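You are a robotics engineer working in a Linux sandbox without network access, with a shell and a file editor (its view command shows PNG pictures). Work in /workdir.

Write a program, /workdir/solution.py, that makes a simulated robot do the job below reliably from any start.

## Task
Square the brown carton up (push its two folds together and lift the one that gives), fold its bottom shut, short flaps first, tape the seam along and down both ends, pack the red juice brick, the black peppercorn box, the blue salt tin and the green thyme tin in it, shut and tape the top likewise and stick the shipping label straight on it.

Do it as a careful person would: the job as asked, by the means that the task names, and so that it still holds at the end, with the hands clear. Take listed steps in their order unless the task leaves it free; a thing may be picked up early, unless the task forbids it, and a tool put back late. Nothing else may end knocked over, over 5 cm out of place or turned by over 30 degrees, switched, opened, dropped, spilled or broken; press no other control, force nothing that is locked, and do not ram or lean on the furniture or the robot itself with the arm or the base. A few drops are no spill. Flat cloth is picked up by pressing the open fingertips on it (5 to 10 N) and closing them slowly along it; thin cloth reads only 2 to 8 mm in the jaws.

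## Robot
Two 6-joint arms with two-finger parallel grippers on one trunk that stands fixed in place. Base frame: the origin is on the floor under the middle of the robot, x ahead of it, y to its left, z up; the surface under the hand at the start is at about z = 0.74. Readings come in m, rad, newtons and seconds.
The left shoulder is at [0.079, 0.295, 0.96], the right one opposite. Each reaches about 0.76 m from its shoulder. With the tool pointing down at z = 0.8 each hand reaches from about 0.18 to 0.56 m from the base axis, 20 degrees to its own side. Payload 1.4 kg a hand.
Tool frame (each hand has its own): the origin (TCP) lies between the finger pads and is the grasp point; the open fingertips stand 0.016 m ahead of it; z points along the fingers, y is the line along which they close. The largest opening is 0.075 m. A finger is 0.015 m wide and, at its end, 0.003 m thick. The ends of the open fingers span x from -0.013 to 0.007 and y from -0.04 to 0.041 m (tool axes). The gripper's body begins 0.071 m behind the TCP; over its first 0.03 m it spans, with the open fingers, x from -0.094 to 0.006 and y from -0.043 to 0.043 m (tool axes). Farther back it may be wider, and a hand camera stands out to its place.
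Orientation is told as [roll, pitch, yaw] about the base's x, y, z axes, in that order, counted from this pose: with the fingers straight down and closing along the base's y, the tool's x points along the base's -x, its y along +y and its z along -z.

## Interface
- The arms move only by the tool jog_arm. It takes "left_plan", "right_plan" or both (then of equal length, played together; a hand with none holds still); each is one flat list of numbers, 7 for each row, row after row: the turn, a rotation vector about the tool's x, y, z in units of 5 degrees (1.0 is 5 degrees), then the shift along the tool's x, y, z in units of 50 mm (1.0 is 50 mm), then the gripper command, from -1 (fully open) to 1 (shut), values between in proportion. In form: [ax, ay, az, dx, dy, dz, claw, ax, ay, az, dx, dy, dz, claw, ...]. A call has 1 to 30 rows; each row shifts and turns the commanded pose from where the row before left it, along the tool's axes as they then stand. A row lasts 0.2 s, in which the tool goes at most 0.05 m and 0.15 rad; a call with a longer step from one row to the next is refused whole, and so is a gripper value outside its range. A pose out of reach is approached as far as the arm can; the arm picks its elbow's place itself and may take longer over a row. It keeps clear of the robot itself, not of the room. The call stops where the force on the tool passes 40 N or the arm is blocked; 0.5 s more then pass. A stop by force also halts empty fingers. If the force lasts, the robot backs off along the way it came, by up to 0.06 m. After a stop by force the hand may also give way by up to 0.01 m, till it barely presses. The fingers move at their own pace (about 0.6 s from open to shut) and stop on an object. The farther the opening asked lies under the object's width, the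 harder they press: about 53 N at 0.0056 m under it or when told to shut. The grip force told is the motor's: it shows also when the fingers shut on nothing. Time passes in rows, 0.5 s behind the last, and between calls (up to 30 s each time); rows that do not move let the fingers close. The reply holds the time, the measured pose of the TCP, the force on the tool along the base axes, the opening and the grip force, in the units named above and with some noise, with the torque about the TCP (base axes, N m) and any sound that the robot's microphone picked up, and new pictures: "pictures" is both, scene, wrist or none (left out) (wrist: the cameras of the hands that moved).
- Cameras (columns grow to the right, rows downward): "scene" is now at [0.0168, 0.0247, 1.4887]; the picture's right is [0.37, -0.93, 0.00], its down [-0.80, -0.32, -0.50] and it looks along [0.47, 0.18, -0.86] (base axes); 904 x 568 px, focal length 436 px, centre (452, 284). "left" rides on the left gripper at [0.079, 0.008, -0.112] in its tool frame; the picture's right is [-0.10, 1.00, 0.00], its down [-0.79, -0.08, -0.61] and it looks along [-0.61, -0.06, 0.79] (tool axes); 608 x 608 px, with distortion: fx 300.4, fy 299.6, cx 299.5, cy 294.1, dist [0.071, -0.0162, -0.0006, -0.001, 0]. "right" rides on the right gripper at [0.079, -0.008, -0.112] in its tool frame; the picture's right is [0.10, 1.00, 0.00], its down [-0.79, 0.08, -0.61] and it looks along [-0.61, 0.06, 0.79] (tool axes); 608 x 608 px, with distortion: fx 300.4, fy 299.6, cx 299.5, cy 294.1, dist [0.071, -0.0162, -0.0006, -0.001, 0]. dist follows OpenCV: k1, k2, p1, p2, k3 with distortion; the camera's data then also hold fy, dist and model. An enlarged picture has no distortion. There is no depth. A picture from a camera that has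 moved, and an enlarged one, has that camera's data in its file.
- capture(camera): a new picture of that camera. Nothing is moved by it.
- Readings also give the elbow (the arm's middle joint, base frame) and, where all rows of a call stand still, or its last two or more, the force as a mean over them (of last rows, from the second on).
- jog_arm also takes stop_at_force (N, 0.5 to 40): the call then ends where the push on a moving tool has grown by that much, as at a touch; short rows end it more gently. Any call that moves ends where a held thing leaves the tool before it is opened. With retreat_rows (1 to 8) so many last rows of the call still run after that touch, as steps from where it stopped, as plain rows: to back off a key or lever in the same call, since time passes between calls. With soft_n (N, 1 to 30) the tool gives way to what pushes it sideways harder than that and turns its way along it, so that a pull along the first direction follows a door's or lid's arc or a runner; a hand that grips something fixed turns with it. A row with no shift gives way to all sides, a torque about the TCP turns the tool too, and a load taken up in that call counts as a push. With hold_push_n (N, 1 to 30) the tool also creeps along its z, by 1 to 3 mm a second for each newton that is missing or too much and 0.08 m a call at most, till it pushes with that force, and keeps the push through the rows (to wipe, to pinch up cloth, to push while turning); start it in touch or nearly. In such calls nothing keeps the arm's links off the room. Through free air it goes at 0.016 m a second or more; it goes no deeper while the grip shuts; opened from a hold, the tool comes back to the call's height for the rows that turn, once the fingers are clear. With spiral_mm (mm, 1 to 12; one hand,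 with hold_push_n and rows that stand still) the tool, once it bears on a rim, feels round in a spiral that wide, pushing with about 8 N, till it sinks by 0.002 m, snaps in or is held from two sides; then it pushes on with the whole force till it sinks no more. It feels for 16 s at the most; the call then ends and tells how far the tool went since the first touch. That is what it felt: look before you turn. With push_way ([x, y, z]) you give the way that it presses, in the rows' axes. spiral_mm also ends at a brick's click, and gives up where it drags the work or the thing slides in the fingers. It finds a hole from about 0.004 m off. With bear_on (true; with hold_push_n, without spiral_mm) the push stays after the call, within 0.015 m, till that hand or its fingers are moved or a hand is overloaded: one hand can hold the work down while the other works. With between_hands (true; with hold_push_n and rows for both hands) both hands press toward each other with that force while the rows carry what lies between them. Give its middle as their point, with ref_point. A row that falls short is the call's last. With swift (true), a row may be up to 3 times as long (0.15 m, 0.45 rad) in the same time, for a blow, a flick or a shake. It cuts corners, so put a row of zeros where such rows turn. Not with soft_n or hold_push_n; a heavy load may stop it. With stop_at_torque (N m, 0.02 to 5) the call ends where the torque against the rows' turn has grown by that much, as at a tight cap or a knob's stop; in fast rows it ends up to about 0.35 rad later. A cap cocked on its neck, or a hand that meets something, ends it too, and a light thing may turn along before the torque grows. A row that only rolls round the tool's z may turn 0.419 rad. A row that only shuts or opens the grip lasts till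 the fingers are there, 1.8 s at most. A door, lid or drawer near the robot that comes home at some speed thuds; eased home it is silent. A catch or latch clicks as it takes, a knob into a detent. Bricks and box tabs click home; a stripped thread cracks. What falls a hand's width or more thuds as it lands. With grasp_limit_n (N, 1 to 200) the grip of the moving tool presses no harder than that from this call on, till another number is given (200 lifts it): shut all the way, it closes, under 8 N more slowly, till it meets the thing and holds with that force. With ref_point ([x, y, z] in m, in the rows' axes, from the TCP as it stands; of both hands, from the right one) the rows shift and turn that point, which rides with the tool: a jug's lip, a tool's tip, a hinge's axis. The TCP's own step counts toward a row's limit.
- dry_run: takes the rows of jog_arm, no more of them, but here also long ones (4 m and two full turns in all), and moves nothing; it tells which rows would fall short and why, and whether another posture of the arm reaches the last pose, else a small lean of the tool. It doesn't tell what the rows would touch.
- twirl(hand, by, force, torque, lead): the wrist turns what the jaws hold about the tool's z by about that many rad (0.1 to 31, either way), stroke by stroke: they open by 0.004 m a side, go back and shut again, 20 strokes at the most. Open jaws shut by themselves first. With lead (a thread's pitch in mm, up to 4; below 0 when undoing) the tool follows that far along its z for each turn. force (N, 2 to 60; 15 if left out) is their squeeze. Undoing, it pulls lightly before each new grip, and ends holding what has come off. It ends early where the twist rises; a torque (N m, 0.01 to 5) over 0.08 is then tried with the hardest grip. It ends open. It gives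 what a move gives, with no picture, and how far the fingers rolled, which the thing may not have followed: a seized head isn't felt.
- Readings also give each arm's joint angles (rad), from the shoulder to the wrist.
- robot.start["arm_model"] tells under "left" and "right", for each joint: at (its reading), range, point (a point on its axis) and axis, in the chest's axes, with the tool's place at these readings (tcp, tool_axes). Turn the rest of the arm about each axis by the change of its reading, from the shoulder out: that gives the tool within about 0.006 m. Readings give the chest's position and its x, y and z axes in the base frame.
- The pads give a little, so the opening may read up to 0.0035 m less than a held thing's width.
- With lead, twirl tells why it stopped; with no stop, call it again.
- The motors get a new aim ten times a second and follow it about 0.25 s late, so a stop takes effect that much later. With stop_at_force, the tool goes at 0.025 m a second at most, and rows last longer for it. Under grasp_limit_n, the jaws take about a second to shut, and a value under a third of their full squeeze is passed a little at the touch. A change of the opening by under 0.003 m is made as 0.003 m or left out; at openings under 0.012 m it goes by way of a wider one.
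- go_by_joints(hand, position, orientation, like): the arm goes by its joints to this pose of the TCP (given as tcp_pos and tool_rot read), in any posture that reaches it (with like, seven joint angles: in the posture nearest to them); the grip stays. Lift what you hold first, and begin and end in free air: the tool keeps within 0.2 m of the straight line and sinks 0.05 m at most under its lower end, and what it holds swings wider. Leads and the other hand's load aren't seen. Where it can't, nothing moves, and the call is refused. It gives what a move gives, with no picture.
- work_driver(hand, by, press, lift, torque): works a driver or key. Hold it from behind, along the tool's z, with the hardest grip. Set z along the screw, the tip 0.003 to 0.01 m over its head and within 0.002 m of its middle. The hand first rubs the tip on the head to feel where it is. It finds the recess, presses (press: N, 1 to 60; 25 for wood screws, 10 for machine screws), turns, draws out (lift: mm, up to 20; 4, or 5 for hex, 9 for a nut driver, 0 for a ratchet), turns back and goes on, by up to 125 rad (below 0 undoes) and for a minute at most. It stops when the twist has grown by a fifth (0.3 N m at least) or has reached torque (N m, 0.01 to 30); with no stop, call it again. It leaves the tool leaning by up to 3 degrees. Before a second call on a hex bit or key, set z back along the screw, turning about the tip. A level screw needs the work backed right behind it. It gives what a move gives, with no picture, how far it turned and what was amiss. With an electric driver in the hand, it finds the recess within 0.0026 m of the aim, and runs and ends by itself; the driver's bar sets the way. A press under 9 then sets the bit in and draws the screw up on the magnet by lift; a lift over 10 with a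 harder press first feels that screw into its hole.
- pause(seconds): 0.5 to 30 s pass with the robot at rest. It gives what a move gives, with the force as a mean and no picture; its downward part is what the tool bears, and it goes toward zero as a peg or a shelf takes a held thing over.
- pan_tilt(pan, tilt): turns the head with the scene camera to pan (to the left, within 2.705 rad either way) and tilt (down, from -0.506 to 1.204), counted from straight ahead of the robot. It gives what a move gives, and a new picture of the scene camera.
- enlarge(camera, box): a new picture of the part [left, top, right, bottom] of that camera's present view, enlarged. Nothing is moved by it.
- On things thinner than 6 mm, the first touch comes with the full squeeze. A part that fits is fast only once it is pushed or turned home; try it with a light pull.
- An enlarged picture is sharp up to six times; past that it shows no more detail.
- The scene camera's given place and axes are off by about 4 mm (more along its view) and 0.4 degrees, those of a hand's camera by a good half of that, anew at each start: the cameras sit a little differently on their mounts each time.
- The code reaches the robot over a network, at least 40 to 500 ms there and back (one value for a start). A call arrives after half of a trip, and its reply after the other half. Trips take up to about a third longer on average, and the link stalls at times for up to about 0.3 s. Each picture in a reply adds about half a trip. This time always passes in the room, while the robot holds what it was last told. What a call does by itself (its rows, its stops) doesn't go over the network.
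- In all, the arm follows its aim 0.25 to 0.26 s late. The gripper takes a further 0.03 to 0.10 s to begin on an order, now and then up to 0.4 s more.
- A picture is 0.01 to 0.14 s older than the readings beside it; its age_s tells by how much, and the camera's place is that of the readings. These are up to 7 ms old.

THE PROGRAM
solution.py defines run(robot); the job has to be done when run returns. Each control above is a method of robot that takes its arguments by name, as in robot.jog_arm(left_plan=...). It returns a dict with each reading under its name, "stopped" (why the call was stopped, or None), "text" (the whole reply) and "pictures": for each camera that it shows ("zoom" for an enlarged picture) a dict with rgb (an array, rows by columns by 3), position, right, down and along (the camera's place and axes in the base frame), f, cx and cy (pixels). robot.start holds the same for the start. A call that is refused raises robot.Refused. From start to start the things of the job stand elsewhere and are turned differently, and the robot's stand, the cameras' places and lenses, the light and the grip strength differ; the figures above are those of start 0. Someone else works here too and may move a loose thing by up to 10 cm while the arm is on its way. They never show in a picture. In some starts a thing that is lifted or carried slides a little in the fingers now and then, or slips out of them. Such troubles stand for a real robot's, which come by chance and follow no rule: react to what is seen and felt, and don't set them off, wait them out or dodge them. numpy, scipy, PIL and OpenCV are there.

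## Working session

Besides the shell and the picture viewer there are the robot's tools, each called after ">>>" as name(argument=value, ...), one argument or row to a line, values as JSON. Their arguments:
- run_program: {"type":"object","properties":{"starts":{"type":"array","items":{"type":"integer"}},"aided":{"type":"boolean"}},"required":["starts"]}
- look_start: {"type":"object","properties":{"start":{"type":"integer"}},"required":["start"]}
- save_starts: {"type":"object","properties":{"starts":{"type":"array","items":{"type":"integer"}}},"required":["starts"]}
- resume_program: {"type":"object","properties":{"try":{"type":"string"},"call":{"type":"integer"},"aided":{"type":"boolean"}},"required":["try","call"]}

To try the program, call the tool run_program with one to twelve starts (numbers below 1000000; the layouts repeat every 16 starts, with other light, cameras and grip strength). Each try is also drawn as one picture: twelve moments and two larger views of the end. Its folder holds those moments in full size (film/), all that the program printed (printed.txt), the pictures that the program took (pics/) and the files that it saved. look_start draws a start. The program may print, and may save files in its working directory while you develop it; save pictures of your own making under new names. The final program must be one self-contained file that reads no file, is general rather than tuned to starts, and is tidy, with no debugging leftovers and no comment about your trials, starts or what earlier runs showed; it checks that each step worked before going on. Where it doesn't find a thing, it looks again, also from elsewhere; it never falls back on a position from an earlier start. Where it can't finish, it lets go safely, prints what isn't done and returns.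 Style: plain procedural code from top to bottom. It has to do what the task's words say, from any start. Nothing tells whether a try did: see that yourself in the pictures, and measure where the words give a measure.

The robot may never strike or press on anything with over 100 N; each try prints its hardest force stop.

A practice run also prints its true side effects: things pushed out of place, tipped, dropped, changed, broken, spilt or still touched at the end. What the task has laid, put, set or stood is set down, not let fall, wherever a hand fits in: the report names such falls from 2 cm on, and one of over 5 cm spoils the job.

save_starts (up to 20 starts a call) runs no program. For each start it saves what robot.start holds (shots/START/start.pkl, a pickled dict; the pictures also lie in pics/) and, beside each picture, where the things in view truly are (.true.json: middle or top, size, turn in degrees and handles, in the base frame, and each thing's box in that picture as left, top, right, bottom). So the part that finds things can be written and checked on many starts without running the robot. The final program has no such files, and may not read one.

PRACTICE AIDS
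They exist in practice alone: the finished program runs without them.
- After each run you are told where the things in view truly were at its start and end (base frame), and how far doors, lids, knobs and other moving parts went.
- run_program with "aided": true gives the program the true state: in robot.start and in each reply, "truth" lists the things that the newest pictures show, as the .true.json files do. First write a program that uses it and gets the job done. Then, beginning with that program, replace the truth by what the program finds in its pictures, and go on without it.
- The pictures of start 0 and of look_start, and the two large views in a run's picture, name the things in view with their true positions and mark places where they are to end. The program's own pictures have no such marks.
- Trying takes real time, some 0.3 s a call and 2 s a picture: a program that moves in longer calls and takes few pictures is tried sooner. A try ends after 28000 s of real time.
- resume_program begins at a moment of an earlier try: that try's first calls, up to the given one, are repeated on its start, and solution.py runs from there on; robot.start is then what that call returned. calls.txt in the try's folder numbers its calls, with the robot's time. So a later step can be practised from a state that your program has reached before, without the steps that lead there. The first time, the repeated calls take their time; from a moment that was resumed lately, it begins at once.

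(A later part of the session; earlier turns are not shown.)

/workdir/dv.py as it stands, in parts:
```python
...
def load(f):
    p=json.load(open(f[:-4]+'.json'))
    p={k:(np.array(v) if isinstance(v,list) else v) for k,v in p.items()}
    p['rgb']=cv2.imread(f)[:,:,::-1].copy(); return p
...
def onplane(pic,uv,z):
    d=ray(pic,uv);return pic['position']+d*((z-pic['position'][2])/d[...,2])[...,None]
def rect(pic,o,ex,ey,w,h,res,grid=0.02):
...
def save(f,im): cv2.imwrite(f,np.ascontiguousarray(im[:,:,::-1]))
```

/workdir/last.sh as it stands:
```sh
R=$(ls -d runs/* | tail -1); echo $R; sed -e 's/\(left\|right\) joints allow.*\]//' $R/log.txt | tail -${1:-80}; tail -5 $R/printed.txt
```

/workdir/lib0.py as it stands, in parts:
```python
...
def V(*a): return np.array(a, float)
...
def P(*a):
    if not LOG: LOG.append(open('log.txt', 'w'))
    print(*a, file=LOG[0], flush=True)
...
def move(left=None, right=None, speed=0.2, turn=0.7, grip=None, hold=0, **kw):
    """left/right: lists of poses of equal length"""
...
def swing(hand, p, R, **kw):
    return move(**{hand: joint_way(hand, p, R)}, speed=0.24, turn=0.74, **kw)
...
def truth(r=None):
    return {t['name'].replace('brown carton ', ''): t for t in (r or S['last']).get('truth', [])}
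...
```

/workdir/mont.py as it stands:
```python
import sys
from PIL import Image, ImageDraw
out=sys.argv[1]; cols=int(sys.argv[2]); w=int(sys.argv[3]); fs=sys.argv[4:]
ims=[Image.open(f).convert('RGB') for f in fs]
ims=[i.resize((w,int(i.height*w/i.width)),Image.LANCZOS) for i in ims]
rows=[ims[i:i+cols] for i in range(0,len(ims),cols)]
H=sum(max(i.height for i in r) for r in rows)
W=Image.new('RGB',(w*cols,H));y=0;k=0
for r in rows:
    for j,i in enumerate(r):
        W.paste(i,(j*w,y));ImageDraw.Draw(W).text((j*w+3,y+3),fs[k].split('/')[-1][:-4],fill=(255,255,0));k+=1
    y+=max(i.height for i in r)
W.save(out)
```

>>> run_program(
  starts=[0,1,2,3,4,5,6,7,8,9,10,11],
  aided=true,
)

```text
start 0: the program ran to its end; ended at 9 s after 4 calls; force stops 0; side effects: none; picture: runs/007_start0/film.png
truly, at the start (base frame, m): brown carton middle [0.449, -0.025, 0.742], turned -124.0 degrees; red juice brick middle [0.367, 0.168, 0.758], turned -97.0 degrees; brown carton inside top [0.41, 0.001, 0.818], turned -124.0 degrees; black peppercorn box middle [0.488, 0.368, 0.755], turned 29.0 degrees; blue salt tin middle [0.378, 0.344, 0.76], turned 135.0 degrees; green thyme tin middle [0.45, 0.18, 0.759], turned -50.0 degrees; shipping label middle [0.592, 0.208, 0.815], turned -95.0 degrees; brown carton back bottom flap middle [0.289, -0.098, 0.751], turned to 0.0 degrees (shut 90.0, open 0.0); brown carton back wall middle [0.365, -0.149, 0.751], turned to 178.0 degrees (shut 90.0, open 0.0); brown carton right bottom flap middle [0.276, -0.125, 0.744], turned to -0.0 degrees (shut 90.0, open 0.0); brown carton front bottom flap middle [0.373, 0.026, 0.742], turned to 0.0 degrees (shut 90.0, open 0.0); brown carton left bottom flap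 middle [0.394, 0.049, 0.748], turned to 0.0 degrees (shut 90.0, open 0.0); brown carton back top flap middle [0.441, -0.2, 0.751], turned to 0.0 degrees (shut 90.0, open 0.0); brown carton left wall middle [0.466, 0.0, 0.748], turned to 2.0 degrees (shut 90.0, open 0.0); brown carton front top flap middle [0.525, -0.076, 0.742], turned to 0.0 degrees (shut 90.0, open 0.0); brown carton left top flap middle [0.538, -0.049, 0.748], turned to 0.0 degrees (shut 90.0, open 0.0)
truly, at the end (base frame, m): red juice brick middle [0.367, 0.168, 0.758], turned -97.0 degrees; brown carton inside top [0.41, 0.001, 0.818], turned -124.0 degrees; black peppercorn box middle [0.488, 0.368, 0.755], turned 29.0 degrees; blue salt tin middle [0.378, 0.344, 0.76], turned 135.0 degrees; green thyme tin middle [0.45, 0.18, 0.759], turned -50.0 degrees; shipping label middle [0.592, 0.208, 0.815], turned -95.0 degrees; red tape gun middle [0.445, -0.329, 0.769], turned 10.0 degrees; brown carton back top flap middle [0.441, -0.2, 0.751], turned to 0.0 degrees (shut 90.0, open 0.0); brown carton back wall middle [0.365, -0.149, 0.751], turned to 178.0 degrees (shut 90.0, open 0.0); brown carton back bottom flap middle [0.289, -0.098, 0.751], turned to 0.0 degrees (shut 90.0, open 0.0)
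truly, parts that move: brown carton back bottom flap turns from 90 (shut) to 0 (open) degrees: 0 at the start, 0 to 0 on the way, 0 at the end; brown carton back wall turns from 90 (shut) to 0 (open) degrees: 178 at the start, 178 to 178 on the way, 178 at the end; brown carton right bottom flap turns from 90 (shut) to 0 (open) degrees: -0 at the start, -0 to -0 on the way, -0 at the end; brown carton front bottom flap turns from 90 (shut) to 0 (open) degrees: 0 at the start, 0 to 0 on the way, 0 at the end; brown carton left bottom flap turns from 90 (shut) to 0 (open) degrees: 0 at the start, 0 to 0 on the way, 0 at the end; brown carton back top flap turns from 90 (shut) to 0 (open) degrees: 0 at the start, 0 to 0 on the way, 0 at the end; brown carton left wall turns from 90 (shut) to 0 (open) degrees: 2 at the start, 2 to 2 on the way, 2 at the end; brown carton front top flap turns from 90 (shut) to 0 (open) degrees: 0 at the start, 0 to 0 on the way, 0 at the end

start 1: the program ran to its end; ended at 8 s after 4 calls; force stops 0; side effects: none; picture: runs/007_start1/film.png
truly, at the start (base frame, m): brown carton middle [0.413, 0.04, 0.742], turned -105.0 degrees; red juice brick middle [0.348, 0.387, 0.758], turned 56.0 degrees; brown carton inside top [0.368, 0.052, 0.818], turned -105.0 degrees; black peppercorn box middle [0.453, 0.229, 0.755], turned -18.0 degrees; blue salt tin middle [0.536, 0.399, 0.76], turned -25.0 degrees; green thyme tin middle [0.343, 0.261, 0.759], turned 39.0 degrees; shipping label middle [0.557, 0.246, 0.815], turned -96.0 degrees; brown carton back bottom flap middle [0.286, -0.081, 0.751], turned to 0.0 degrees (shut 90.0, open 0.0); brown carton front bottom flap middle [0.325, 0.064, 0.742], turned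 to 0.0 degrees (shut 90.0, open 0.0); brown carton left bottom flap middle [0.337, 0.092, 0.748], turned to 0.0 degrees (shut 90.0, open 0.0); brown carton back wall middle [0.375, -0.105, 0.751], turned to 178.0 degrees (shut 90.0, open 0.0); brown carton left wall middle [0.421, 0.069, 0.748], turned to 2.0 degrees (shut 90.0, open 0.0); brown carton back top flap middle [0.463, -0.128, 0.751], turned to 0.0 degrees (shut 90.0, open 0.0); brown carton front top flap middle [0.502, 0.017, 0.742], turned to 0.0 degrees (shut 90.0, open 0.0); brown carton left top flap middle [0.506, 0.047, 0.748], turned to 0.0 degrees (shut 90.0, open 0.0); label feeder middle [0.583, 0.243, 0.777], turned -96.0 degrees
truly, at the end (base frame, m): brown carton middle [0.413, 0.04, 0.742], turned -105.0 degrees; red juice brick middle [0.348, 0.387, 0.758], turned 56.0 degrees; brown carton inside top [0.368, 0.052, 0.818], turned -105.0 degrees; black peppercorn box middle [0.453, 0.229, 0.755], turned -18.0 degrees; blue salt tin middle [0.536, 0.399, 0.76], turned -25.0 degrees; green thyme tin middle [0.343, 0.261, 0.759], turned 39.0 degrees; shipping label middle [0.557, 0.246, 0.815], turned -96.0 degrees; red tape gun middle [0.418, -0.327, 0.769], turned 10.0 degrees
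truly, parts that move: brown carton back bottom flap turns from 90 (shut) to 0 (open) degrees: 0 at the start, 0 to 0 on the way, 0 at the end; brown carton front bottom flap turns from 90 (shut) to 0 (open) degrees: 0 at the start, 0 to 0 on the way, 0 at the end; brown carton left bottom flap turns from 90 (shut) to 0 (open) degrees: 0 at the start, 0 to 0 on the way, 0 at the end; brown carton back wall turns from 90 (shut) to 0 (open) degrees: 178 at the start, 178 to 178 on the way, 178 at the end; brown carton left wall turns from 90 (shut) to 0 (open) degrees: 2 at the start, 2 to 2 on the way, 2 at the end; brown carton back top flap turns from 90 (shut) to 0 (open) degrees: 0 at the start, 0 to 0 on the way, 0 at the end; brown carton front top flap turns from 90 (shut) to 0 (open) degrees: 0 at the start, 0 to 0 on the way, 0 at the end; brown carton left top flap turns from 90 (shut) to 0 (open) degrees: 0 at the start, 0 to 0 on the way, 0 at the end

start 2: the program ran to its end; ended at 8 s after 4 calls; force stops 0; side effects: none; picture: runs/007_start2/film.png
truly, at the start (base frame, m): brown carton middle [0.368, -0.245, 0.742], turned -166.0 degrees; red juice brick middle [0.421, -0.031, 0.758], turned -65.0 degrees; brown carton inside top [0.357, -0.199, 0.818], turned -166.0 degrees; black peppercorn box middle [0.576, -0.089, 0.755], turned -54.0 degrees; blue salt tin middle [0.504, -0.121, 0.76], turned 34.0 degrees; green thyme tin middle [0.653, -0.038, 0.759], turned 104.0 degrees; shipping label middle [0.627, -0.218, 0.815], turned -128.0 degrees; brown carton left wall middle [0.397, -0.238, 0.748], turned to 2.0 degrees (shut 90.0, open 0.0); brown carton left top flap middle [0.417, -0.323, 0.748], turned to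 0.0 degrees (shut 90.0, open 0.0); brown carton front top flap middle [0.389, -0.334, 0.742], turned to 0.0 degrees (shut 90.0, open 0.0); brown carton back wall middle [0.222, -0.28, 0.751], turned to 178.0 degrees (shut 90.0, open 0.0); brown carton left bottom flap middle [0.376, -0.153, 0.748], turned to 0.0 degrees (shut 90.0, open 0.0); brown carton front bottom flap middle [0.346, -0.156, 0.742], turned to 0.0 degrees (shut 90.0, open 0.0); brown carton back top flap middle [0.243, -0.369, 0.751], turned to 0.0 degrees (shut 90.0, open 0.0); brown carton back bottom flap middle [0.2, -0.191, 0.751], turned to 0.0 degrees (shut 90.0, open 0.0); label feeder middle [0.647, -0.234, 0.777], turned -128.0 degrees
truly, at the end (base frame, m): red juice brick middle [0.421, -0.031, 0.758], turned -65.0 degrees; brown carton inside top [0.357, -0.199, 0.818], turned -166.0 degrees; black peppercorn box middle [0.576, -0.089, 0.755], turned -54.0 degrees; blue salt tin middle [0.504, -0.121, 0.76], turned 34.0 degrees; green thyme tin middle [0.653, -0.038, 0.759], turned 104.0 degrees; shipping label middle [0.627, -0.218, 0.815], turned -128.0 degrees; brown carton back wall middle [0.222, -0.28, 0.751], turned to 178.0 degrees (shut 90.0, open 0.0); brown carton back top flap middle [0.243, -0.369, 0.751], turned to 0.0 degrees (shut 90.0, open 0.0); brown carton left wall middle [0.397, -0.238, 0.748], turned to 2.0 degrees (shut 90.0, open 0.0); brown carton left top flap middle [0.417, -0.323, 0.748], turned to 0.0 degrees (shut 90.0, open 0.0); brown carton front top flap middle [0.389, -0.334, 0.742], turned to 0.0 degrees (shut 90.0, open 0.0); brown carton back bottom flap middle [0.2, -0.191, 0.751], turned to 0.0 degrees (shut 90.0, open 0.0); brown carton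 left bottom flap middle [0.376, -0.153, 0.748], turned to 0.0 degrees (shut 90.0, open 0.0); brown carton front bottom flap middle [0.346, -0.156, 0.742], turned to 0.0 degrees (shut 90.0, open 0.0)
truly, parts that move: brown carton left wall turns from 90 (shut) to 0 (open) degrees: 2 at the start, 2 to 2 on the way, 2 at the end; brown carton left top flap turns from 90 (shut) to 0 (open) degrees: 0 at the start, 0 to 0 on the way, 0 at the end; brown carton front top flap turns from 90 (shut) to 0 (open) degrees: 0 at the start, 0 to 0 on the way, 0 at the end; brown carton back wall turns from 90 (shut) to 0 (open) degrees: 178 at the start, 178 to 178 on the way, 178 at the end; brown carton left bottom flap turns from 90 (shut) to 0 (open) degrees: 0 at the start, 0 to 0 on the way, 0 at the end; brown carton front bottom flap turns from 90 (shut) to 0 (open) degrees: 0 at the start, 0 to 0 on the way, 0 at the end; brown carton back top flap turns from 90 (shut) to 0 (open) degrees: 0 at the start, 0 to 0 on the way, 0 at the end; brown carton back bottom flap turns from 90 (shut) to 0 (open) degrees: 0 at the start, 0 to 0 on the way, 0 at the end

start 3: the program ran to its end; ended at 8 s after 4 calls; force stops 0; side effects: none; picture: runs/007_start3/film.png
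truly, at the start (base frame, m): brown carton middle [0.394, -0.03, 0.742], turned 7.0 degrees; red juice brick middle [0.422, 0.218, 0.758], turned 29.0 degrees; brown carton inside top [0.399, -0.077, 0.818], turned 7.0 degrees; black peppercorn box middle [0.312, 0.229, 0.755], turned -145.0 degrees; blue salt tin middle [0.492, 0.33, 0.76], turned -139.0 degrees; green thyme tin middle [0.337, 0.319, 0.759], turned -91.0 degrees; shipping label middle [0.535, 0.188, 0.815], turned -89.0 degrees; brown carton left wall middle [0.364, -0.034, 0.748], turned to 2.0 degrees (shut 90.0, open 0.0); brown carton left bottom flap middle [0.374, -0.121, 0.748], turned to 0.0 degrees (shut 90.0, open 0.0); brown carton front bottom flap middle [0.404, -0.121, 0.742], turned to 0.0 degrees (shut 90.0, open 0.0); brown carton left top flap middle [0.354, 0.053, 0.748], turned to 0.0 degrees (shut 90.0, open 0.0); brown carton front top flap middle [0.383, 0.06, 0.742], turned to 0.0 degrees (shut 90.0, open 0.0); brown carton back wall middle [0.543, -0.013, 0.751], turned to 178.0 degrees (shut 90.0, open 0.0); brown carton back bottom flap middle [0.553, -0.104, 0.751], turned to 0.0 degrees (shut 90.0, open 0.0); red tape gun middle [0.455, -0.279, 0.769], turned 5.0 degrees; brown carton back top flap middle [0.532, 0.078, 0.751], turned to 0.0 degrees (shut 90.0, open 0.0)
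truly, at the end (base frame, m): brown carton middle [0.394, -0.03, 0.742], turned 7.0 degrees; red juice brick middle [0.422, 0.218, 0.758], turned 29.0 degrees; brown carton inside top [0.399, -0.077, 0.818], turned 7.0 degrees; black peppercorn box middle [0.312, 0.229, 0.755], turned -145.0 degrees; blue salt tin middle [0.492, 0.33, 0.76], turned -139.0 degrees; green thyme tin middle [0.337, 0.319, 0.759], turned -91.0 degrees; shipping label middle [0.535, 0.188, 0.815], turned -89.0 degrees; red tape gun middle [0.455, -0.279, 0.769], turned 5.0 degrees
truly, parts that move: brown carton left wall turns from 90 (shut) to 0 (open) degrees: 2 at the start, 2 to 2 on the way, 2 at the end; brown carton left bottom flap turns from 90 (shut) to 0 (open) degrees: 0 at the start, 0 to 0 on the way, 0 at the end; brown carton front bottom flap turns from 90 (shut) to 0 (open) degrees: 0 at the start, 0 to 0 on the way, 0 at the end; brown carton left top flap turns from 90 (shut) to 0 (open) degrees: 0 at the start, 0 to 0 on the way, 0 at the end; brown carton front top flap turns from 90 (shut) to 0 (open) degrees: 0 at the start, 0 to 0 on the way, 0 at the end; brown carton back wall turns from 90 (shut) to 0 (open) degrees: 178 at the start, 178 to 178 on the way, 178 at the end; brown carton back bottom flap turns from 90 (shut) to 0 (open) degrees: 0 at the start, 0 to 0 on the way, 0 at the end; brown carton back top flap turns from 90 (shut) to 0 (open) degrees: 0 at the start, 0 to 0 on the way, 0 at the end

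start 4: the program ran to its end; ended at 10 s after 4 calls; force stops 0; side effects: none; picture: runs/007_start4/film.png
truly, at the start (base frame, m): brown carton middle [0.459, 0.059, 0.742], turned -111.0 degrees; red juice brick middle [0.337, 0.388, 0.758], turned 155.0 degrees; brown carton inside top [0.415, 0.075, 0.818], turned -111.0 degrees; black peppercorn box middle [0.408, 0.307, 0.755], turned 179.0 degrees; blue salt tin middle [0.515, 0.23, 0.76], turned -92.0 degrees; green thyme tin middle [0.543, 0.374, 0.759], turned 81.0 degrees; shipping label middle [0.619, 0.225, 0.815], turned -108.0 degrees; brown carton back bottom flap middle [0.32, -0.049, 0.751], turned to 0.0 degrees (shut 90.0, open 0.0); brown carton back wall middle [0.406, -0.081, 0.751], turned to 178.0 degrees (shut 90.0, open 0.0); brown carton front bottom flap middle [0.374, 0.091, 0.742], turned to 0.0 degrees (shut 90.0, open 0.0); brown carton left bottom flap middle [0.389, 0.118, 0.748], turned to 0.0 degrees (shut 90.0, open 0.0); brown carton left wall middle [0.47, 0.087, 0.748], turned to 2.0 degrees (shut 90.0, open 0.0); brown carton back top flap middle [0.491, -0.114, 0.751], turned to 0.0 degrees (shut 90.0, open 0.0); brown carton front top flap middle [0.545, 0.026, 0.742], turned to 0.0 degrees (shut 90.0, open 0.0); brown carton left top flap middle [0.552, 0.055, 0.748], turned to 0.0 degrees (shut 90.0, open 0.0); label feeder middle [0.644, 0.217, 0.777], turned -108.0 degrees
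truly, at the end (base frame, m): brown carton middle [0.459, 0.059, 0.742], turned -111.0 degrees; red juice brick middle [0.337, 0.388, 0.758], turned 155.0 degrees; brown carton inside top [0.415, 0.075, 0.818], turned -111.0 degrees; black peppercorn box middle [0.408, 0.307, 0.755], turned 179.0 degrees; blue salt tin middle [0.515, 0.23, 0.76], turned -92.0 degrees; green thyme tin middle [0.543, 0.374, 0.759], turned 81.0 degrees; shipping label middle [0.619, 0.225, 0.815], turned -108.0 degrees; red tape gun middle [0.481, -0.293, 0.769], turned 13.0 degrees; brown carton left bottom flap middle [0.389, 0.118, 0.748], turned to 0.0 degrees (shut 90.0, open 0.0); purple shallot pot middle [0.35, -0.52, 0.76], turned 90.0 degrees
truly, parts that move: brown carton back bottom flap turns from 90 (shut) to 0 (open) degrees: 0 at the start, 0 to 0 on the way, 0 at the end; brown carton back wall turns from 90 (shut) to 0 (open) degrees: 178 at the start, 178 to 178 on the way, 178 at the end; brown carton front bottom flap turns from 90 (shut) to 0 (open) degrees: 0 at the start, 0 to 0 on the way, 0 at the end; brown carton left bottom flap turns from 90 (shut) to 0 (open) degrees: 0 at the start, 0 to 0 on the way, 0 at the end; brown carton left wall turns from 90 (shut) to 0 (open) degrees: 2 at the start, 2 to 2 on the way, 2 at the end; brown carton back top flap turns from 90 (shut) to 0 (open) degrees: 0 at the start, 0 to 0 on the way, 0 at the end; brown carton front top flap turns from 90 (shut) to 0 (open) degrees: 0 at the start, 0 to 0 on the way, 0 at the end; brown carton left top flap turns from 90 (shut) to 0 (open) degrees: 0 at the start, 0 to 0 on the way, 0 at the end

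start 5: the program ran to its end; ended at 8 s after 4 calls; force stops 0; side effects: none; picture: runs/007_start5/film.png
truly, at the start (base frame, m): brown carton middle [0.355, 0.0, 0.742], turned -90.0 degrees; red juice brick middle [0.269, 0.156, 0.758], turned -179.0 degrees; brown carton inside top [0.308, 0.0, 0.818], turned -90.0 degrees; black peppercorn box middle [0.411, 0.278, 0.755], turned 103.0 degrees; blue salt tin middle [0.408, 0.142, 0.76], turned 12.0 degrees; green thyme tin middle [0.258, 0.366, 0.759], turned -17.0 degrees; shipping label middle [0.5, 0.2, 0.815], turned -90.0 degrees; brown carton front bottom flap middle [0.264, 0.0, 0.742], turned to 0.0 degrees (shut 90.0, open 0.0); brown carton left bottom flap middle [0.268, 0.03, 0.748], turned to 0.0 degrees (shut 90.0, open 0.0); brown carton back bottom flap middle [0.264, -0.15, 0.751], turned to 0.0 degrees (shut 90.0, open 0.0); brown carton left wall middle [0.355, 0.03, 0.748], turned to 2.0 degrees (shut 90.0, open 0.0); brown carton back wall middle [0.355, -0.15, 0.751], turned to 178.0 degrees (shut 90.0, open 0.0); brown carton left top flap middle [0.442, 0.03, 0.748], turned to 0.0 degrees (shut 90.0, open 0.0); brown carton front top flap middle [0.446, 0.0, 0.742], turned to 0.0 degrees (shut 90.0, open 0.0); brown carton back top flap middle [0.446, -0.15, 0.751], turned to 0.0 degrees (shut 90.0, open 0.0); label feeder middle [0.526, 0.2, 0.777], turned -90.0 degrees
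truly, at the end (base frame, m): red juice brick middle [0.269, 0.156, 0.758], turned -179.0 degrees; brown carton inside top [0.308, 0.0, 0.818], turned -90.0 degrees; black peppercorn box middle [0.411, 0.278, 0.755], turned 103.0 degrees; blue salt tin middle [0.408, 0.142, 0.76], turned 12.0 degrees; green thyme tin middle [0.258, 0.366, 0.759], turned -17.0 degrees; shipping label middle [0.5, 0.2, 0.815], turned -90.0 degrees; red tape gun middle [0.404, -0.381, 0.769], turned 10.0 degrees; brown carton back wall middle [0.355, -0.15, 0.751], turned to 178.0 degrees (shut 90.0, open 0.0); brown carton back bottom flap middle [0.264, -0.15, 0.751], turned to 0.0 degrees (shut 90.0, open 0.0); label feeder middle [0.526, 0.2, 0.777], turned -90.0 degrees
truly, parts that move: brown carton front bottom flap turns from 90 (shut) to 0 (open) degrees: 0 at the start, 0 to 0 on the way, 0 at the end; brown carton left bottom flap turns from 90 (shut) to 0 (open) degrees: 0 at the start, 0 to 0 on the way, 0 at the end; brown carton back bottom flap turns from 90 (shut) to 0 (open) degrees: 0 at the start, 0 to 0 on the way, 0 at the end; brown carton left wall turns from 90 (shut) to 0 (open) degrees: 2 at the start, 2 to 2 on the way, 2 at the end; brown carton back wall turns from 90 (shut) to 0 (open) degrees: 178 at the start, 178 to 178 on the way, 178 at the end; brown carton left top flap turns from 90 (shut) to 0 (open) degrees: 0 at the start, 0 to 0 on the way, 0 at the end; brown carton front top flap turns from 90 (shut) to 0 (open) degrees: 0 at the start, 0 to 0 on the way, 0 at the end; brown carton back top flap turns from 90 (shut) to 0 (open) degrees: 0 at the start, 0 to 0 on the way, 0 at the end

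start 6: the program ran to its end; ended at 9 s after 4 calls; force stops 0; side effects: none; picture: runs/007_start6/film.png
truly, at the start (base frame, m): brown carton middle [0.505, 0.1, 0.742], turned -90.0 degrees; red juice brick middle [0.398, 0.269, 0.758], turned 2.0 degrees; brown carton inside top [0.458, 0.1, 0.818], turned -90.0 degrees; black peppercorn box middle [0.41, 0.37, 0.755], turned 0.0 degrees; blue salt tin middle [0.594, 0.443, 0.76], turned -133.0 degrees; green thyme tin middle [0.488, 0.39, 0.759], turned -179.0 degrees; shipping label middle [0.65, 0.3, 0.815], turned -90.0 degrees; brown carton back bottom flap middle [0.414, -0.05, 0.751], turned to 0.0 degrees (shut 90.0, open 0.0); brown carton front bottom flap middle [0.414, 0.1, 0.742], turned to 0.0 degrees (shut 90.0, open 0.0); brown carton left bottom flap middle [0.418, 0.13, 0.748], turned to 0.0 degrees (shut 90.0, open 0.0); brown carton right bottom flap middle [0.418, -0.08, 0.744], turned to -0.0 degrees (shut 90.0, open 0.0); brown carton back wall middle [0.505, -0.05, 0.751], turned to 178.0 degrees (shut 90.0, open 0.0); brown carton left wall middle [0.505, 0.13, 0.748], turned to 2.0 degrees (shut 90.0, open 0.0); brown carton back top flap middle [0.596, -0.05, 0.751], turned to 0.0 degrees (shut 90.0, open 0.0); brown carton left top flap middle [0.592, 0.13, 0.748], turned to 0.0 degrees (shut 90.0, open 0.0); brown carton front top flap middle [0.596, 0.1, 0.742], turned to 0.0 degrees (shut 90.0, open 0.0)
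truly, at the end (base frame, m): brown carton middle [0.505, 0.1, 0.742], turned -90.0 degrees; red juice brick middle [0.398, 0.269, 0.758], turned 2.0 degrees; brown carton inside top [0.458, 0.1, 0.818], turned -90.0 degrees; black peppercorn box middle [0.41, 0.37, 0.755], turned 0.0 degrees; blue salt tin middle [0.594, 0.443, 0.76], turned -133.0 degrees; green thyme tin middle [0.488, 0.39, 0.759], turned -179.0 degrees; shipping label middle [0.65, 0.3, 0.815], turned -90.0 degrees; purple shallot pot middle [0.4, -0.47, 0.76], turned 90.0 degrees
truly, parts that move: brown carton back bottom flap turns from 90 (shut) to 0 (open) degrees: 0 at the start, 0 to 0 on the way, 0 at the end; brown carton front bottom flap turns from 90 (shut) to 0 (open) degrees: 0 at the start, 0 to 0 on the way, 0 at the end; brown carton left bottom flap turns from 90 (shut) to 0 (open) degrees: 0 at the start, 0 to 0 on the way, 0 at the end; brown carton right bottom flap turns from 90 (shut) to 0 (open) degrees: -0 at the start, -0 to -0 on the way, -0 at the end; brown carton back wall turns from 90 (shut) to 0 (open) degrees: 178 at the start, 178 to 178 on the way, 178 at the end; brown carton left wall turns from 90 (shut) to 0 (open) degrees: 2 at the start, 2 to 2 on the way, 2 at the end; brown carton back top flap turns from 90 (shut) to 0 (open) degrees: 0 at the start, 0 to 0 on the way, 0 at the end; brown carton left top flap turns from 90 (shut) to 0 (open) degrees: 0 at the start, 0 to 0 on the way, 0 at the end

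start 7: the program ran to its end; ended at 8 s after 4 calls; force stops 0; side effects: none; picture: runs/007_start7/film.png
truly, at the start (base frame, m): brown carton middle [0.391, -0.005, 0.742], turned -87.0 degrees; red juice brick middle [0.306, 0.318, 0.758], turned 68.0 degrees; brown carton inside top [0.344, -0.008, 0.818], turned -87.0 degrees; black peppercorn box middle [0.524, 0.302, 0.755], turned 74.0 degrees; blue salt tin middle [0.318, 0.199, 0.76], turned 167.0 degrees; green thyme tin middle [0.189, 0.181, 0.759], turned -144.0 degrees; shipping label middle [0.549, 0.151, 0.815], turned -92.0 degrees; brown carton left bottom flap middle [0.302, 0.021, 0.748], turned to 0.0 degrees (shut 90.0, open 0.0); brown carton front bottom flap middle [0.3, -0.01, 0.742], turned to 0.0 degrees (shut 90.0, open 0.0); brown carton left wall middle [0.39, 0.025, 0.748], turned to 2.0 degrees (shut 90.0, open 0.0); brown carton back bottom flap middle [0.307, -0.159, 0.751], turned to 0.0 degrees (shut 90.0, open 0.0); brown carton back wall middle [0.398, -0.155, 0.751], turned to 178.0 degrees (shut 90.0, open 0.0); brown carton left top flap middle [0.477, 0.029, 0.748], turned to 0.0 degrees (shut 90.0, open 0.0); brown carton front top flap middle [0.482, -0.001, 0.742], turned to 0.0 degrees (shut 90.0, open 0.0); brown carton back top flap middle [0.489, -0.151, 0.751], turned to 0.0 degrees (shut 90.0, open 0.0); label feeder middle [0.575, 0.15, 0.777], turned -92.0 degrees
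truly, at the end (base frame, m): red juice brick middle [0.306, 0.318, 0.758], turned 68.0 degrees; brown carton inside top [0.344, -0.008, 0.818], turned -87.0 degrees; black peppercorn box middle [0.524, 0.302, 0.755], turned 74.0 degrees; blue salt tin middle [0.318, 0.199, 0.76], turned 167.0 degrees; green thyme tin middle [0.189, 0.181, 0.759], turned -144.0 degrees; shipping label middle [0.549, 0.151, 0.815], turned -92.0 degrees; red tape gun middle [0.391, -0.364, 0.769], turned 25.0 degrees; brown carton back bottom flap middle [0.307, -0.159, 0.751], turned to 0.0 degrees (shut 90.0, open 0.0); brown carton back wall middle [0.398, -0.155, 0.751], turned to 178.0 degrees (shut 90.0, open 0.0)
truly, parts that move: brown carton left bottom flap turns from 90 (shut) to 0 (open) degrees: 0 at the start, 0 to 0 on the way, 0 at the end; brown carton front bottom flap turns from 90 (shut) to 0 (open) degrees: 0 at the start, 0 to 0 on the way, 0 at the end; brown carton left wall turns from 90 (shut) to 0 (open) degrees: 2 at the start, 2 to 2 on the way, 2 at the end; brown carton back bottom flap turns from 90 (shut) to 0 (open) degrees: 0 at the start, 0 to 0 on the way, 0 at the end; brown carton back wall turns from 90 (shut) to 0 (open) degrees: 178 at the start, 178 to 178 on the way, 178 at the end; brown carton left top flap turns from 90 (shut) to 0 (open) degrees: 0 at the start, 0 to 0 on the way, 0 at the end; brown carton front top flap turns from 90 (shut) to 0 (open) degrees: 0 at the start, 0 to 0 on the way, 0 at the end; brown carton back top flap turns from 90 (shut) to 0 (open) degrees: 0 at the start, 0 to 0 on the way, 0 at the end

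start 8: the program ran to its end; ended at 8 s after 4 calls; force stops 0; side effects: none; picture: runs/007_start8/film.png
truly, at the start (base frame, m): brown carton middle [0.251, -0.18, 0.742], turned -135.0 degrees; red juice brick middle [0.415, -0.086, 0.758], turned 83.0 degrees; brown carton inside top [0.218, -0.147, 0.818], turned -135.0 degrees; black peppercorn box middle [0.42, 0.15, 0.755], turned -49.0 degrees; blue salt tin middle [0.529, -0.017, 0.76], turned 35.0 degrees; green thyme tin middle [0.366, -0.004, 0.759], turned -91.0 degrees; shipping label middle [0.495, -0.142, 0.815], turned -135.0 degrees; brown carton left bottom flap middle [0.21, -0.097, 0.748], turned to 0.0 degrees (shut 90.0, open 0.0); brown carton front bottom flap middle [0.186, -0.116, 0.742], turned to 0.0 degrees (shut 90.0, open 0.0); brown carton left top flap middle [0.334, -0.221, 0.748], turned to 0.0 degrees (shut 90.0, open 0.0); brown carton front top flap middle [0.316, -0.245, 0.742], turned to 0.0 degrees (shut 90.0, open 0.0); brown carton left wall middle [0.272, -0.159, 0.748], turned to 2.0 degrees (shut 90.0, open 0.0); brown carton back top flap middle [0.21, -0.351, 0.751], turned to 0.0 degrees (shut 90.0, open 0.0); brown carton back wall middle [0.145, -0.286, 0.751], turned to 178.0 degrees (shut 90.0, open 0.0); label feeder middle [0.513, -0.16, 0.777], turned -135.0 degrees; brown carton back bottom flap middle [0.08, -0.222, 0.751], turned to 0.0 degrees (shut 90.0, open 0.0)
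truly, at the end (base frame, m): red juice brick middle [0.415, -0.086, 0.758], turned 83.0 degrees; brown carton inside top [0.218, -0.147, 0.818], turned -135.0 degrees; black peppercorn box middle [0.42, 0.15, 0.755], turned -49.0 degrees; blue salt tin middle [0.529, -0.017, 0.76], turned 35.0 degrees; green thyme tin middle [0.366, -0.004, 0.759], turned -91.0 degrees; shipping label middle [0.495, -0.142, 0.815], turned -135.0 degrees; brown carton left top flap middle [0.334, -0.221, 0.748], turned to 0.0 degrees (shut 90.0, open 0.0); brown carton front top flap middle [0.316, -0.245, 0.742], turned to 0.0 degrees (shut 90.0, open 0.0); brown carton back top flap middle [0.21, -0.351, 0.751], turned to 0.0 degrees (shut 90.0, open 0.0); leaflet middle [0.455, -0.533, 0.873], turned -135.0 degrees; brown carton left wall middle [0.272, -0.159, 0.748], turned to 2.0 degrees (shut 90.0, open 0.0); brown carton back wall middle [0.145, -0.286, 0.751], turned to 178.0 degrees (shut 90.0, open 0.0); label feeder middle [0.513, -0.16, 0.777], turned -135.0 degrees
truly, parts that move: brown carton left bottom flap turns from 90 (shut) to 0 (open) degrees: 0 at the start, 0 to 0 on the way, 0 at the end; brown carton front bottom flap turns from 90 (shut) to 0 (open) degrees: 0 at the start, 0 to 0 on the way, 0 at the end; brown carton left top flap turns from 90 (shut) to 0 (open) degrees: 0 at the start, 0 to 0 on the way, 0 at the end; brown carton front top flap turns from 90 (shut) to 0 (open) degrees: 0 at the start, 0 to 0 on the way, 0 at the end; brown carton left wall turns from 90 (shut) to 0 (open) degrees: 2 at the start, 2 to 2 on the way, 2 at the end; brown carton back top flap turns from 90 (shut) to 0 (open) degrees: 0 at the start, 0 to 0 on the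 way, 0 at the end; brown carton back wall turns from 90 (shut) to 0 (open) degrees: 178 at the start, 178 to 178 on the way, 178 at the end; brown carton back bottom flap turns from 90 (shut) to 0 (open) degrees: 0 at the start, 0 to 0 on the way, 0 at the end

start 9: the program ran to its end; ended at 9 s after 4 calls; force stops 0; side effects: none; picture: runs/007_start9/film.png
truly, at the start (base frame, m): brown carton middle [0.251, -0.18, 0.742], turned -135.0 degrees; red juice brick middle [0.53, 0.056, 0.758], turned -106.0 degrees; brown carton inside top [0.218, -0.147, 0.818], turned -135.0 degrees; black peppercorn box middle [0.285, 0.013, 0.755], turned 167.0 degrees; blue salt tin middle [0.408, 0.167, 0.76], turned 38.0 degrees; green thyme tin middle [0.431, -0.234, 0.759], turned 127.0 degrees; shipping label middle [0.495, -0.142, 0.815], turned -135.0 degrees; brown carton left top flap middle [0.334, -0.221, 0.748], turned to 0.0 degrees (shut 90.0, open 0.0); brown carton front top flap middle [0.316, -0.245, 0.742], turned to 0.0 degrees (shut 90.0, open 0.0); brown carton left bottom flap middle [0.21, -0.097, 0.748], turned to 0.0 degrees (shut 90.0, open 0.0); brown carton left wall middle [0.272, -0.159, 0.748], turned to 2.0 degrees (shut 90.0, open 0.0); brown carton back top flap middle [0.21, -0.351, 0.751], turned to 0.0 degrees (shut 90.0, open 0.0); brown carton front bottom flap middle [0.186, -0.116, 0.742], turned to 0.0 degrees (shut 90.0, open 0.0); label feeder middle [0.513, -0.16, 0.777], turned -135.0 degrees; leaflet middle [0.455, -0.533, 0.873], turned -135.0 degrees; brown carton back wall middle [0.145, -0.286, 0.751], turned to 178.0 degrees (shut 90.0, open 0.0)
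truly, at the end (base frame, m): red juice brick middle [0.53, 0.056, 0.758], turned -106.0 degrees; brown carton inside top [0.218, -0.147, 0.818], turned -135.0 degrees; black peppercorn box middle [0.285, 0.013, 0.755], turned 167.0 degrees; blue salt tin middle [0.408, 0.167, 0.76], turned 38.0 degrees; green thyme tin middle [0.431, -0.234, 0.759], turned 127.0 degrees; shipping label middle [0.495, -0.142, 0.815], turned -135.0 degrees; brown carton left top flap middle [0.334, -0.221, 0.748], turned to 0.0 degrees (shut 90.0, open 0.0); brown carton front top flap middle [0.316, -0.245, 0.742], turned to 0.0 degrees (shut 90.0, open 0.0); brown carton back top flap middle [0.21, -0.351, 0.751], turned to 0.0 degrees (shut 90.0, open 0.0); leaflet middle [0.455, -0.533, 0.873], turned -135.0 degrees; brown carton left wall middle [0.272, -0.159, 0.748], turned to 2.0 degrees (shut 90.0, open 0.0); brown carton back wall middle [0.145, -0.286, 0.751], turned to 178.0 degrees (shut 90.0, open 0.0); label feeder middle [0.513, -0.16, 0.777], turned -135.0 degrees
truly, parts that move: brown carton left top flap turns from 90 (shut) to 0 (open) degrees: 0 at the start, 0 to 0 on the way, 0 at the end; brown carton front top flap turns from 90 (shut) to 0 (open) degrees: 0 at the start, 0 to 0 on the way, 0 at the end; brown carton left bottom flap turns from 90 (shut) to 0 (open) degrees: 0 at the start, 0 to 0 on the way, 0 at the end; brown carton left wall turns from 90 (shut) to 0 (open) degrees: 2 at the start, 2 to 2 on the way, 2 at the end; brown carton back top flap turns from 90 (shut) to 0 (open) degrees: 0 at the start, 0 to 0 on the way, 0 at the end; brown carton front bottom flap turns from 90 (shut) to 0 (open) degrees: 0 at the start, 0 to 0 on the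 way, 0 at the end; brown carton back wall turns from 90 (shut) to 0 (open) degrees: 178 at the start, 178 to 178 on the way, 178 at the end

start 10: the program ran to its end; ended at 9 s after 4 calls; force stops 0; side effects: none; picture: runs/007_start10/film.png
truly, at the start (base frame, m): brown carton middle [0.355, 0.0, 0.742], turned -90.0 degrees; red juice brick middle [0.311, 0.171, 0.758], turned 97.0 degrees; brown carton inside top [0.308, 0.0, 0.818], turned -90.0 degrees; black peppercorn box middle [0.47, 0.322, 0.755], turned 13.0 degrees; blue salt tin middle [0.259, 0.268, 0.76], turned -166.0 degrees; green thyme tin middle [0.357, 0.312, 0.759], turned 158.0 degrees; shipping label middle [0.5, 0.2, 0.815], turned -90.0 degrees; brown carton left bottom flap middle [0.268, 0.03, 0.748], turned to 0.0 degrees (shut 90.0, open 0.0); brown carton front bottom flap middle [0.264, 0.0, 0.742], turned to 0.0 degrees (shut 90.0, open 0.0); brown carton left wall middle [0.355, 0.03, 0.748], turned to 2.0 degrees (shut 90.0, open 0.0); brown carton back bottom flap middle [0.264, -0.15, 0.751], turned to 0.0 degrees (shut 90.0, open 0.0); brown carton back wall middle [0.355, -0.15, 0.751], turned to 178.0 degrees (shut 90.0, open 0.0); brown carton left top flap middle [0.442, 0.03, 0.748], turned to 0.0 degrees (shut 90.0, open 0.0); brown carton front top flap middle [0.446, 0.0, 0.742], turned to 0.0 degrees (shut 90.0, open 0.0); brown carton back top flap middle [0.446, -0.15, 0.751], turned to 0.0 degrees (shut 90.0, open 0.0); label feeder middle [0.526, 0.2, 0.777], turned -90.0 degrees
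truly, at the end (base frame, m): red juice brick middle [0.311, 0.171, 0.758], turned 97.0 degrees; brown carton inside top [0.308, 0.0, 0.818], turned -90.0 degrees; black peppercorn box middle [0.47, 0.322, 0.755], turned 13.0 degrees; blue salt tin middle [0.259, 0.268, 0.76], turned -166.0 degrees; green thyme tin middle [0.357, 0.312, 0.759], turned 158.0 degrees; shipping label middle [0.5, 0.2, 0.815], turned -90.0 degrees; red tape gun middle [0.404, -0.381, 0.769], turned 10.0 degrees; label feeder middle [0.526, 0.2, 0.777], turned -90.0 degrees; brown carton back wall middle [0.355, -0.15, 0.751], turned to 178.0 degrees (shut 90.0, open 0.0); brown carton back bottom flap middle [0.264, -0.15, 0.751], turned to 0.0 degrees (shut 90.0, open 0.0)
truly, parts that move: brown carton left bottom flap turns from 90 (shut) to 0 (open) degrees: 0 at the start, 0 to 0 on the way, 0 at the end; brown carton front bottom flap turns from 90 (shut) to 0 (open) degrees: 0 at the start, 0 to 0 on the way, 0 at the end; brown carton left wall turns from 90 (shut) to 0 (open) degrees: 2 at the start, 2 to 2 on the way, 2 at the end; brown carton back bottom flap turns from 90 (shut) to 0 (open) degrees: 0 at the start, 0 to 0 on the way, 0 at the end; brown carton back wall turns from 90 (shut) to 0 (open) degrees: 178 at the start, 178 to 178 on the way, 178 at the end; brown carton left top flap turns from 90 (shut) to 0 (open) degrees: 0 at the start, 0 to 0 on the way, 0 at the end; brown carton front top flap turns from 90 (shut) to 0 (open) degrees: 0 at the start, 0 to 0 on the way, 0 at the end; brown carton back top flap turns from 90 (shut) to 0 (open) degrees: 0 at the start, 0 to 0 on the way, 0 at the end

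start 11: the program ran to its end; ended at 8 s after 4 calls; force stops 0; side effects: none; picture: runs/007_start11/film.png
truly, at the start (base frame, m): brown carton middle [0.405, 0.05, 0.742], turned -90.0 degrees; red juice brick middle [0.497, 0.362, 0.758], turned -11.0 degrees; brown carton inside top [0.358, 0.05, 0.818], turned -90.0 degrees; black peppercorn box middle [0.27, 0.383, 0.755], turned 103.0 degrees; blue salt tin middle [0.415, 0.213, 0.76], turned -22.0 degrees; green thyme tin middle [0.334, 0.237, 0.759], turned -35.0 degrees; shipping label middle [0.55, 0.25, 0.815], turned -90.0 degrees; brown carton back bottom flap middle [0.314, -0.1, 0.751], turned to 0.0 degrees (shut 90.0, open 0.0); brown carton front bottom flap middle [0.314, 0.05, 0.742], turned to 0.0 degrees (shut 90.0, open 0.0); brown carton left bottom flap middle [0.318, 0.08, 0.748], turned to 0.0 degrees (shut 90.0, open 0.0); brown carton back wall middle [0.405, -0.1, 0.751], turned to 178.0 degrees (shut 90.0, open 0.0); brown carton left wall middle [0.405, 0.08, 0.748], turned to 2.0 degrees (shut 90.0, open 0.0); brown carton back top flap middle [0.496, -0.1, 0.751], turned to 0.0 degrees (shut 90.0, open 0.0); brown carton front top flap middle [0.496, 0.05, 0.742], turned to 0.0 degrees (shut 90.0, open 0.0); brown carton left top flap middle [0.492, 0.08, 0.748], turned to 0.0 degrees (shut 90.0, open 0.0); label feeder middle [0.576, 0.25, 0.777], turned -90.0 degrees
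truly, at the end (base frame, m): brown carton middle [0.405, 0.05, 0.742], turned -90.0 degrees; red juice brick middle [0.497, 0.362, 0.758], turned -11.0 degrees; brown carton inside top [0.358, 0.05, 0.818], turned -90.0 degrees; black peppercorn box middle [0.27, 0.383, 0.755], turned 103.0 degrees; blue salt tin middle [0.415, 0.213, 0.76], turned -22.0 degrees; green thyme tin middle [0.334, 0.237, 0.759], turned -35.0 degrees; shipping label middle [0.55, 0.25, 0.815], turned -90.0 degrees; red tape gun middle [0.454, -0.331, 0.769], turned 10.0 degrees; brown carton back bottom flap middle [0.314, -0.1, 0.751], turned to 0.0 degrees (shut 90.0, open 0.0)
truly, parts that move: brown carton back bottom flap turns from 90 (shut) to 0 (open) degrees: 0 at the start, 0 to 0 on the way, 0 at the end; brown carton front bottom flap turns from 90 (shut) to 0 (open) degrees: 0 at the start, 0 to 0 on the way, 0 at the end; brown carton left bottom flap turns from 90 (shut) to 0 (open) degrees: 0 at the start, 0 to 0 on the way, 0 at the end; brown carton back wall turns from 90 (shut) to 0 (open) degrees: 178 at the start, 178 to 178 on the way, 178 at the end; brown carton left wall turns from 90 (shut) to 0 (open) degrees: 2 at the start, 2 to 2 on the way, 2 at the end; brown carton back top flap turns from 90 (shut) to 0 (open) degrees: 0 at the start, 0 to 0 on the way, 0 at the end; brown carton front top flap turns from 90 (shut) to 0 (open) degrees: 0 at the start, 0 to 0 on the way, 0 at the end; brown carton left top flap turns from 90 (shut) to 0 (open) degrees: 0 at the start, 0 to 0 on the way, 0 at the end
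```

```bash
cd /workdir
python3 - <<'E'
exec(open('/workdir/dv.py').read())
import glob
ims=[]
for s in range(12):
    fs=sorted(glob.glob(f'runs/007_start{s}/pics/*scene.png'))[1:]
    out=None
    for f in (fs[1],fs[0],fs[2]):
        im=rect(load(f),V(0.42,-0.12,0.745),V(0,-1,0),V(1,0,0),560,380,0.0026,0)
        out=im if out is None else np.where((out.sum(2)==0)[...,None],im,out)
    out=np.ascontiguousarray(out)
    px=lambda x,y:(int(280-(y+0.12)/0.0026),int(190-(x-0.42)/0.0026))
    for y in (0.3,-0.3):
        cv2.circle(out,px(0.06,y),4,(0,255,0),-1);cv2.circle(out,px(0.06,y),int(0.48/0.0026),(0,255,0),1)
    for x in np.arange(0,0.9,0.1):
        for y in np.arange(-0.8,0.61,0.1): cv2.circle(out,px(x,y),1,(255,255,0) if abs(y)>0.01 else (255,0,0),-1)
    cv2.putText(out,str(s),(5,20),0,0.7,(255,255,255),2)
    ims.append(out)
save('v/a.png',np.vstack([np.hstack(ims[i:i+3]) for i in range(0,12,3)]))
E
```

```text
(no output)
```

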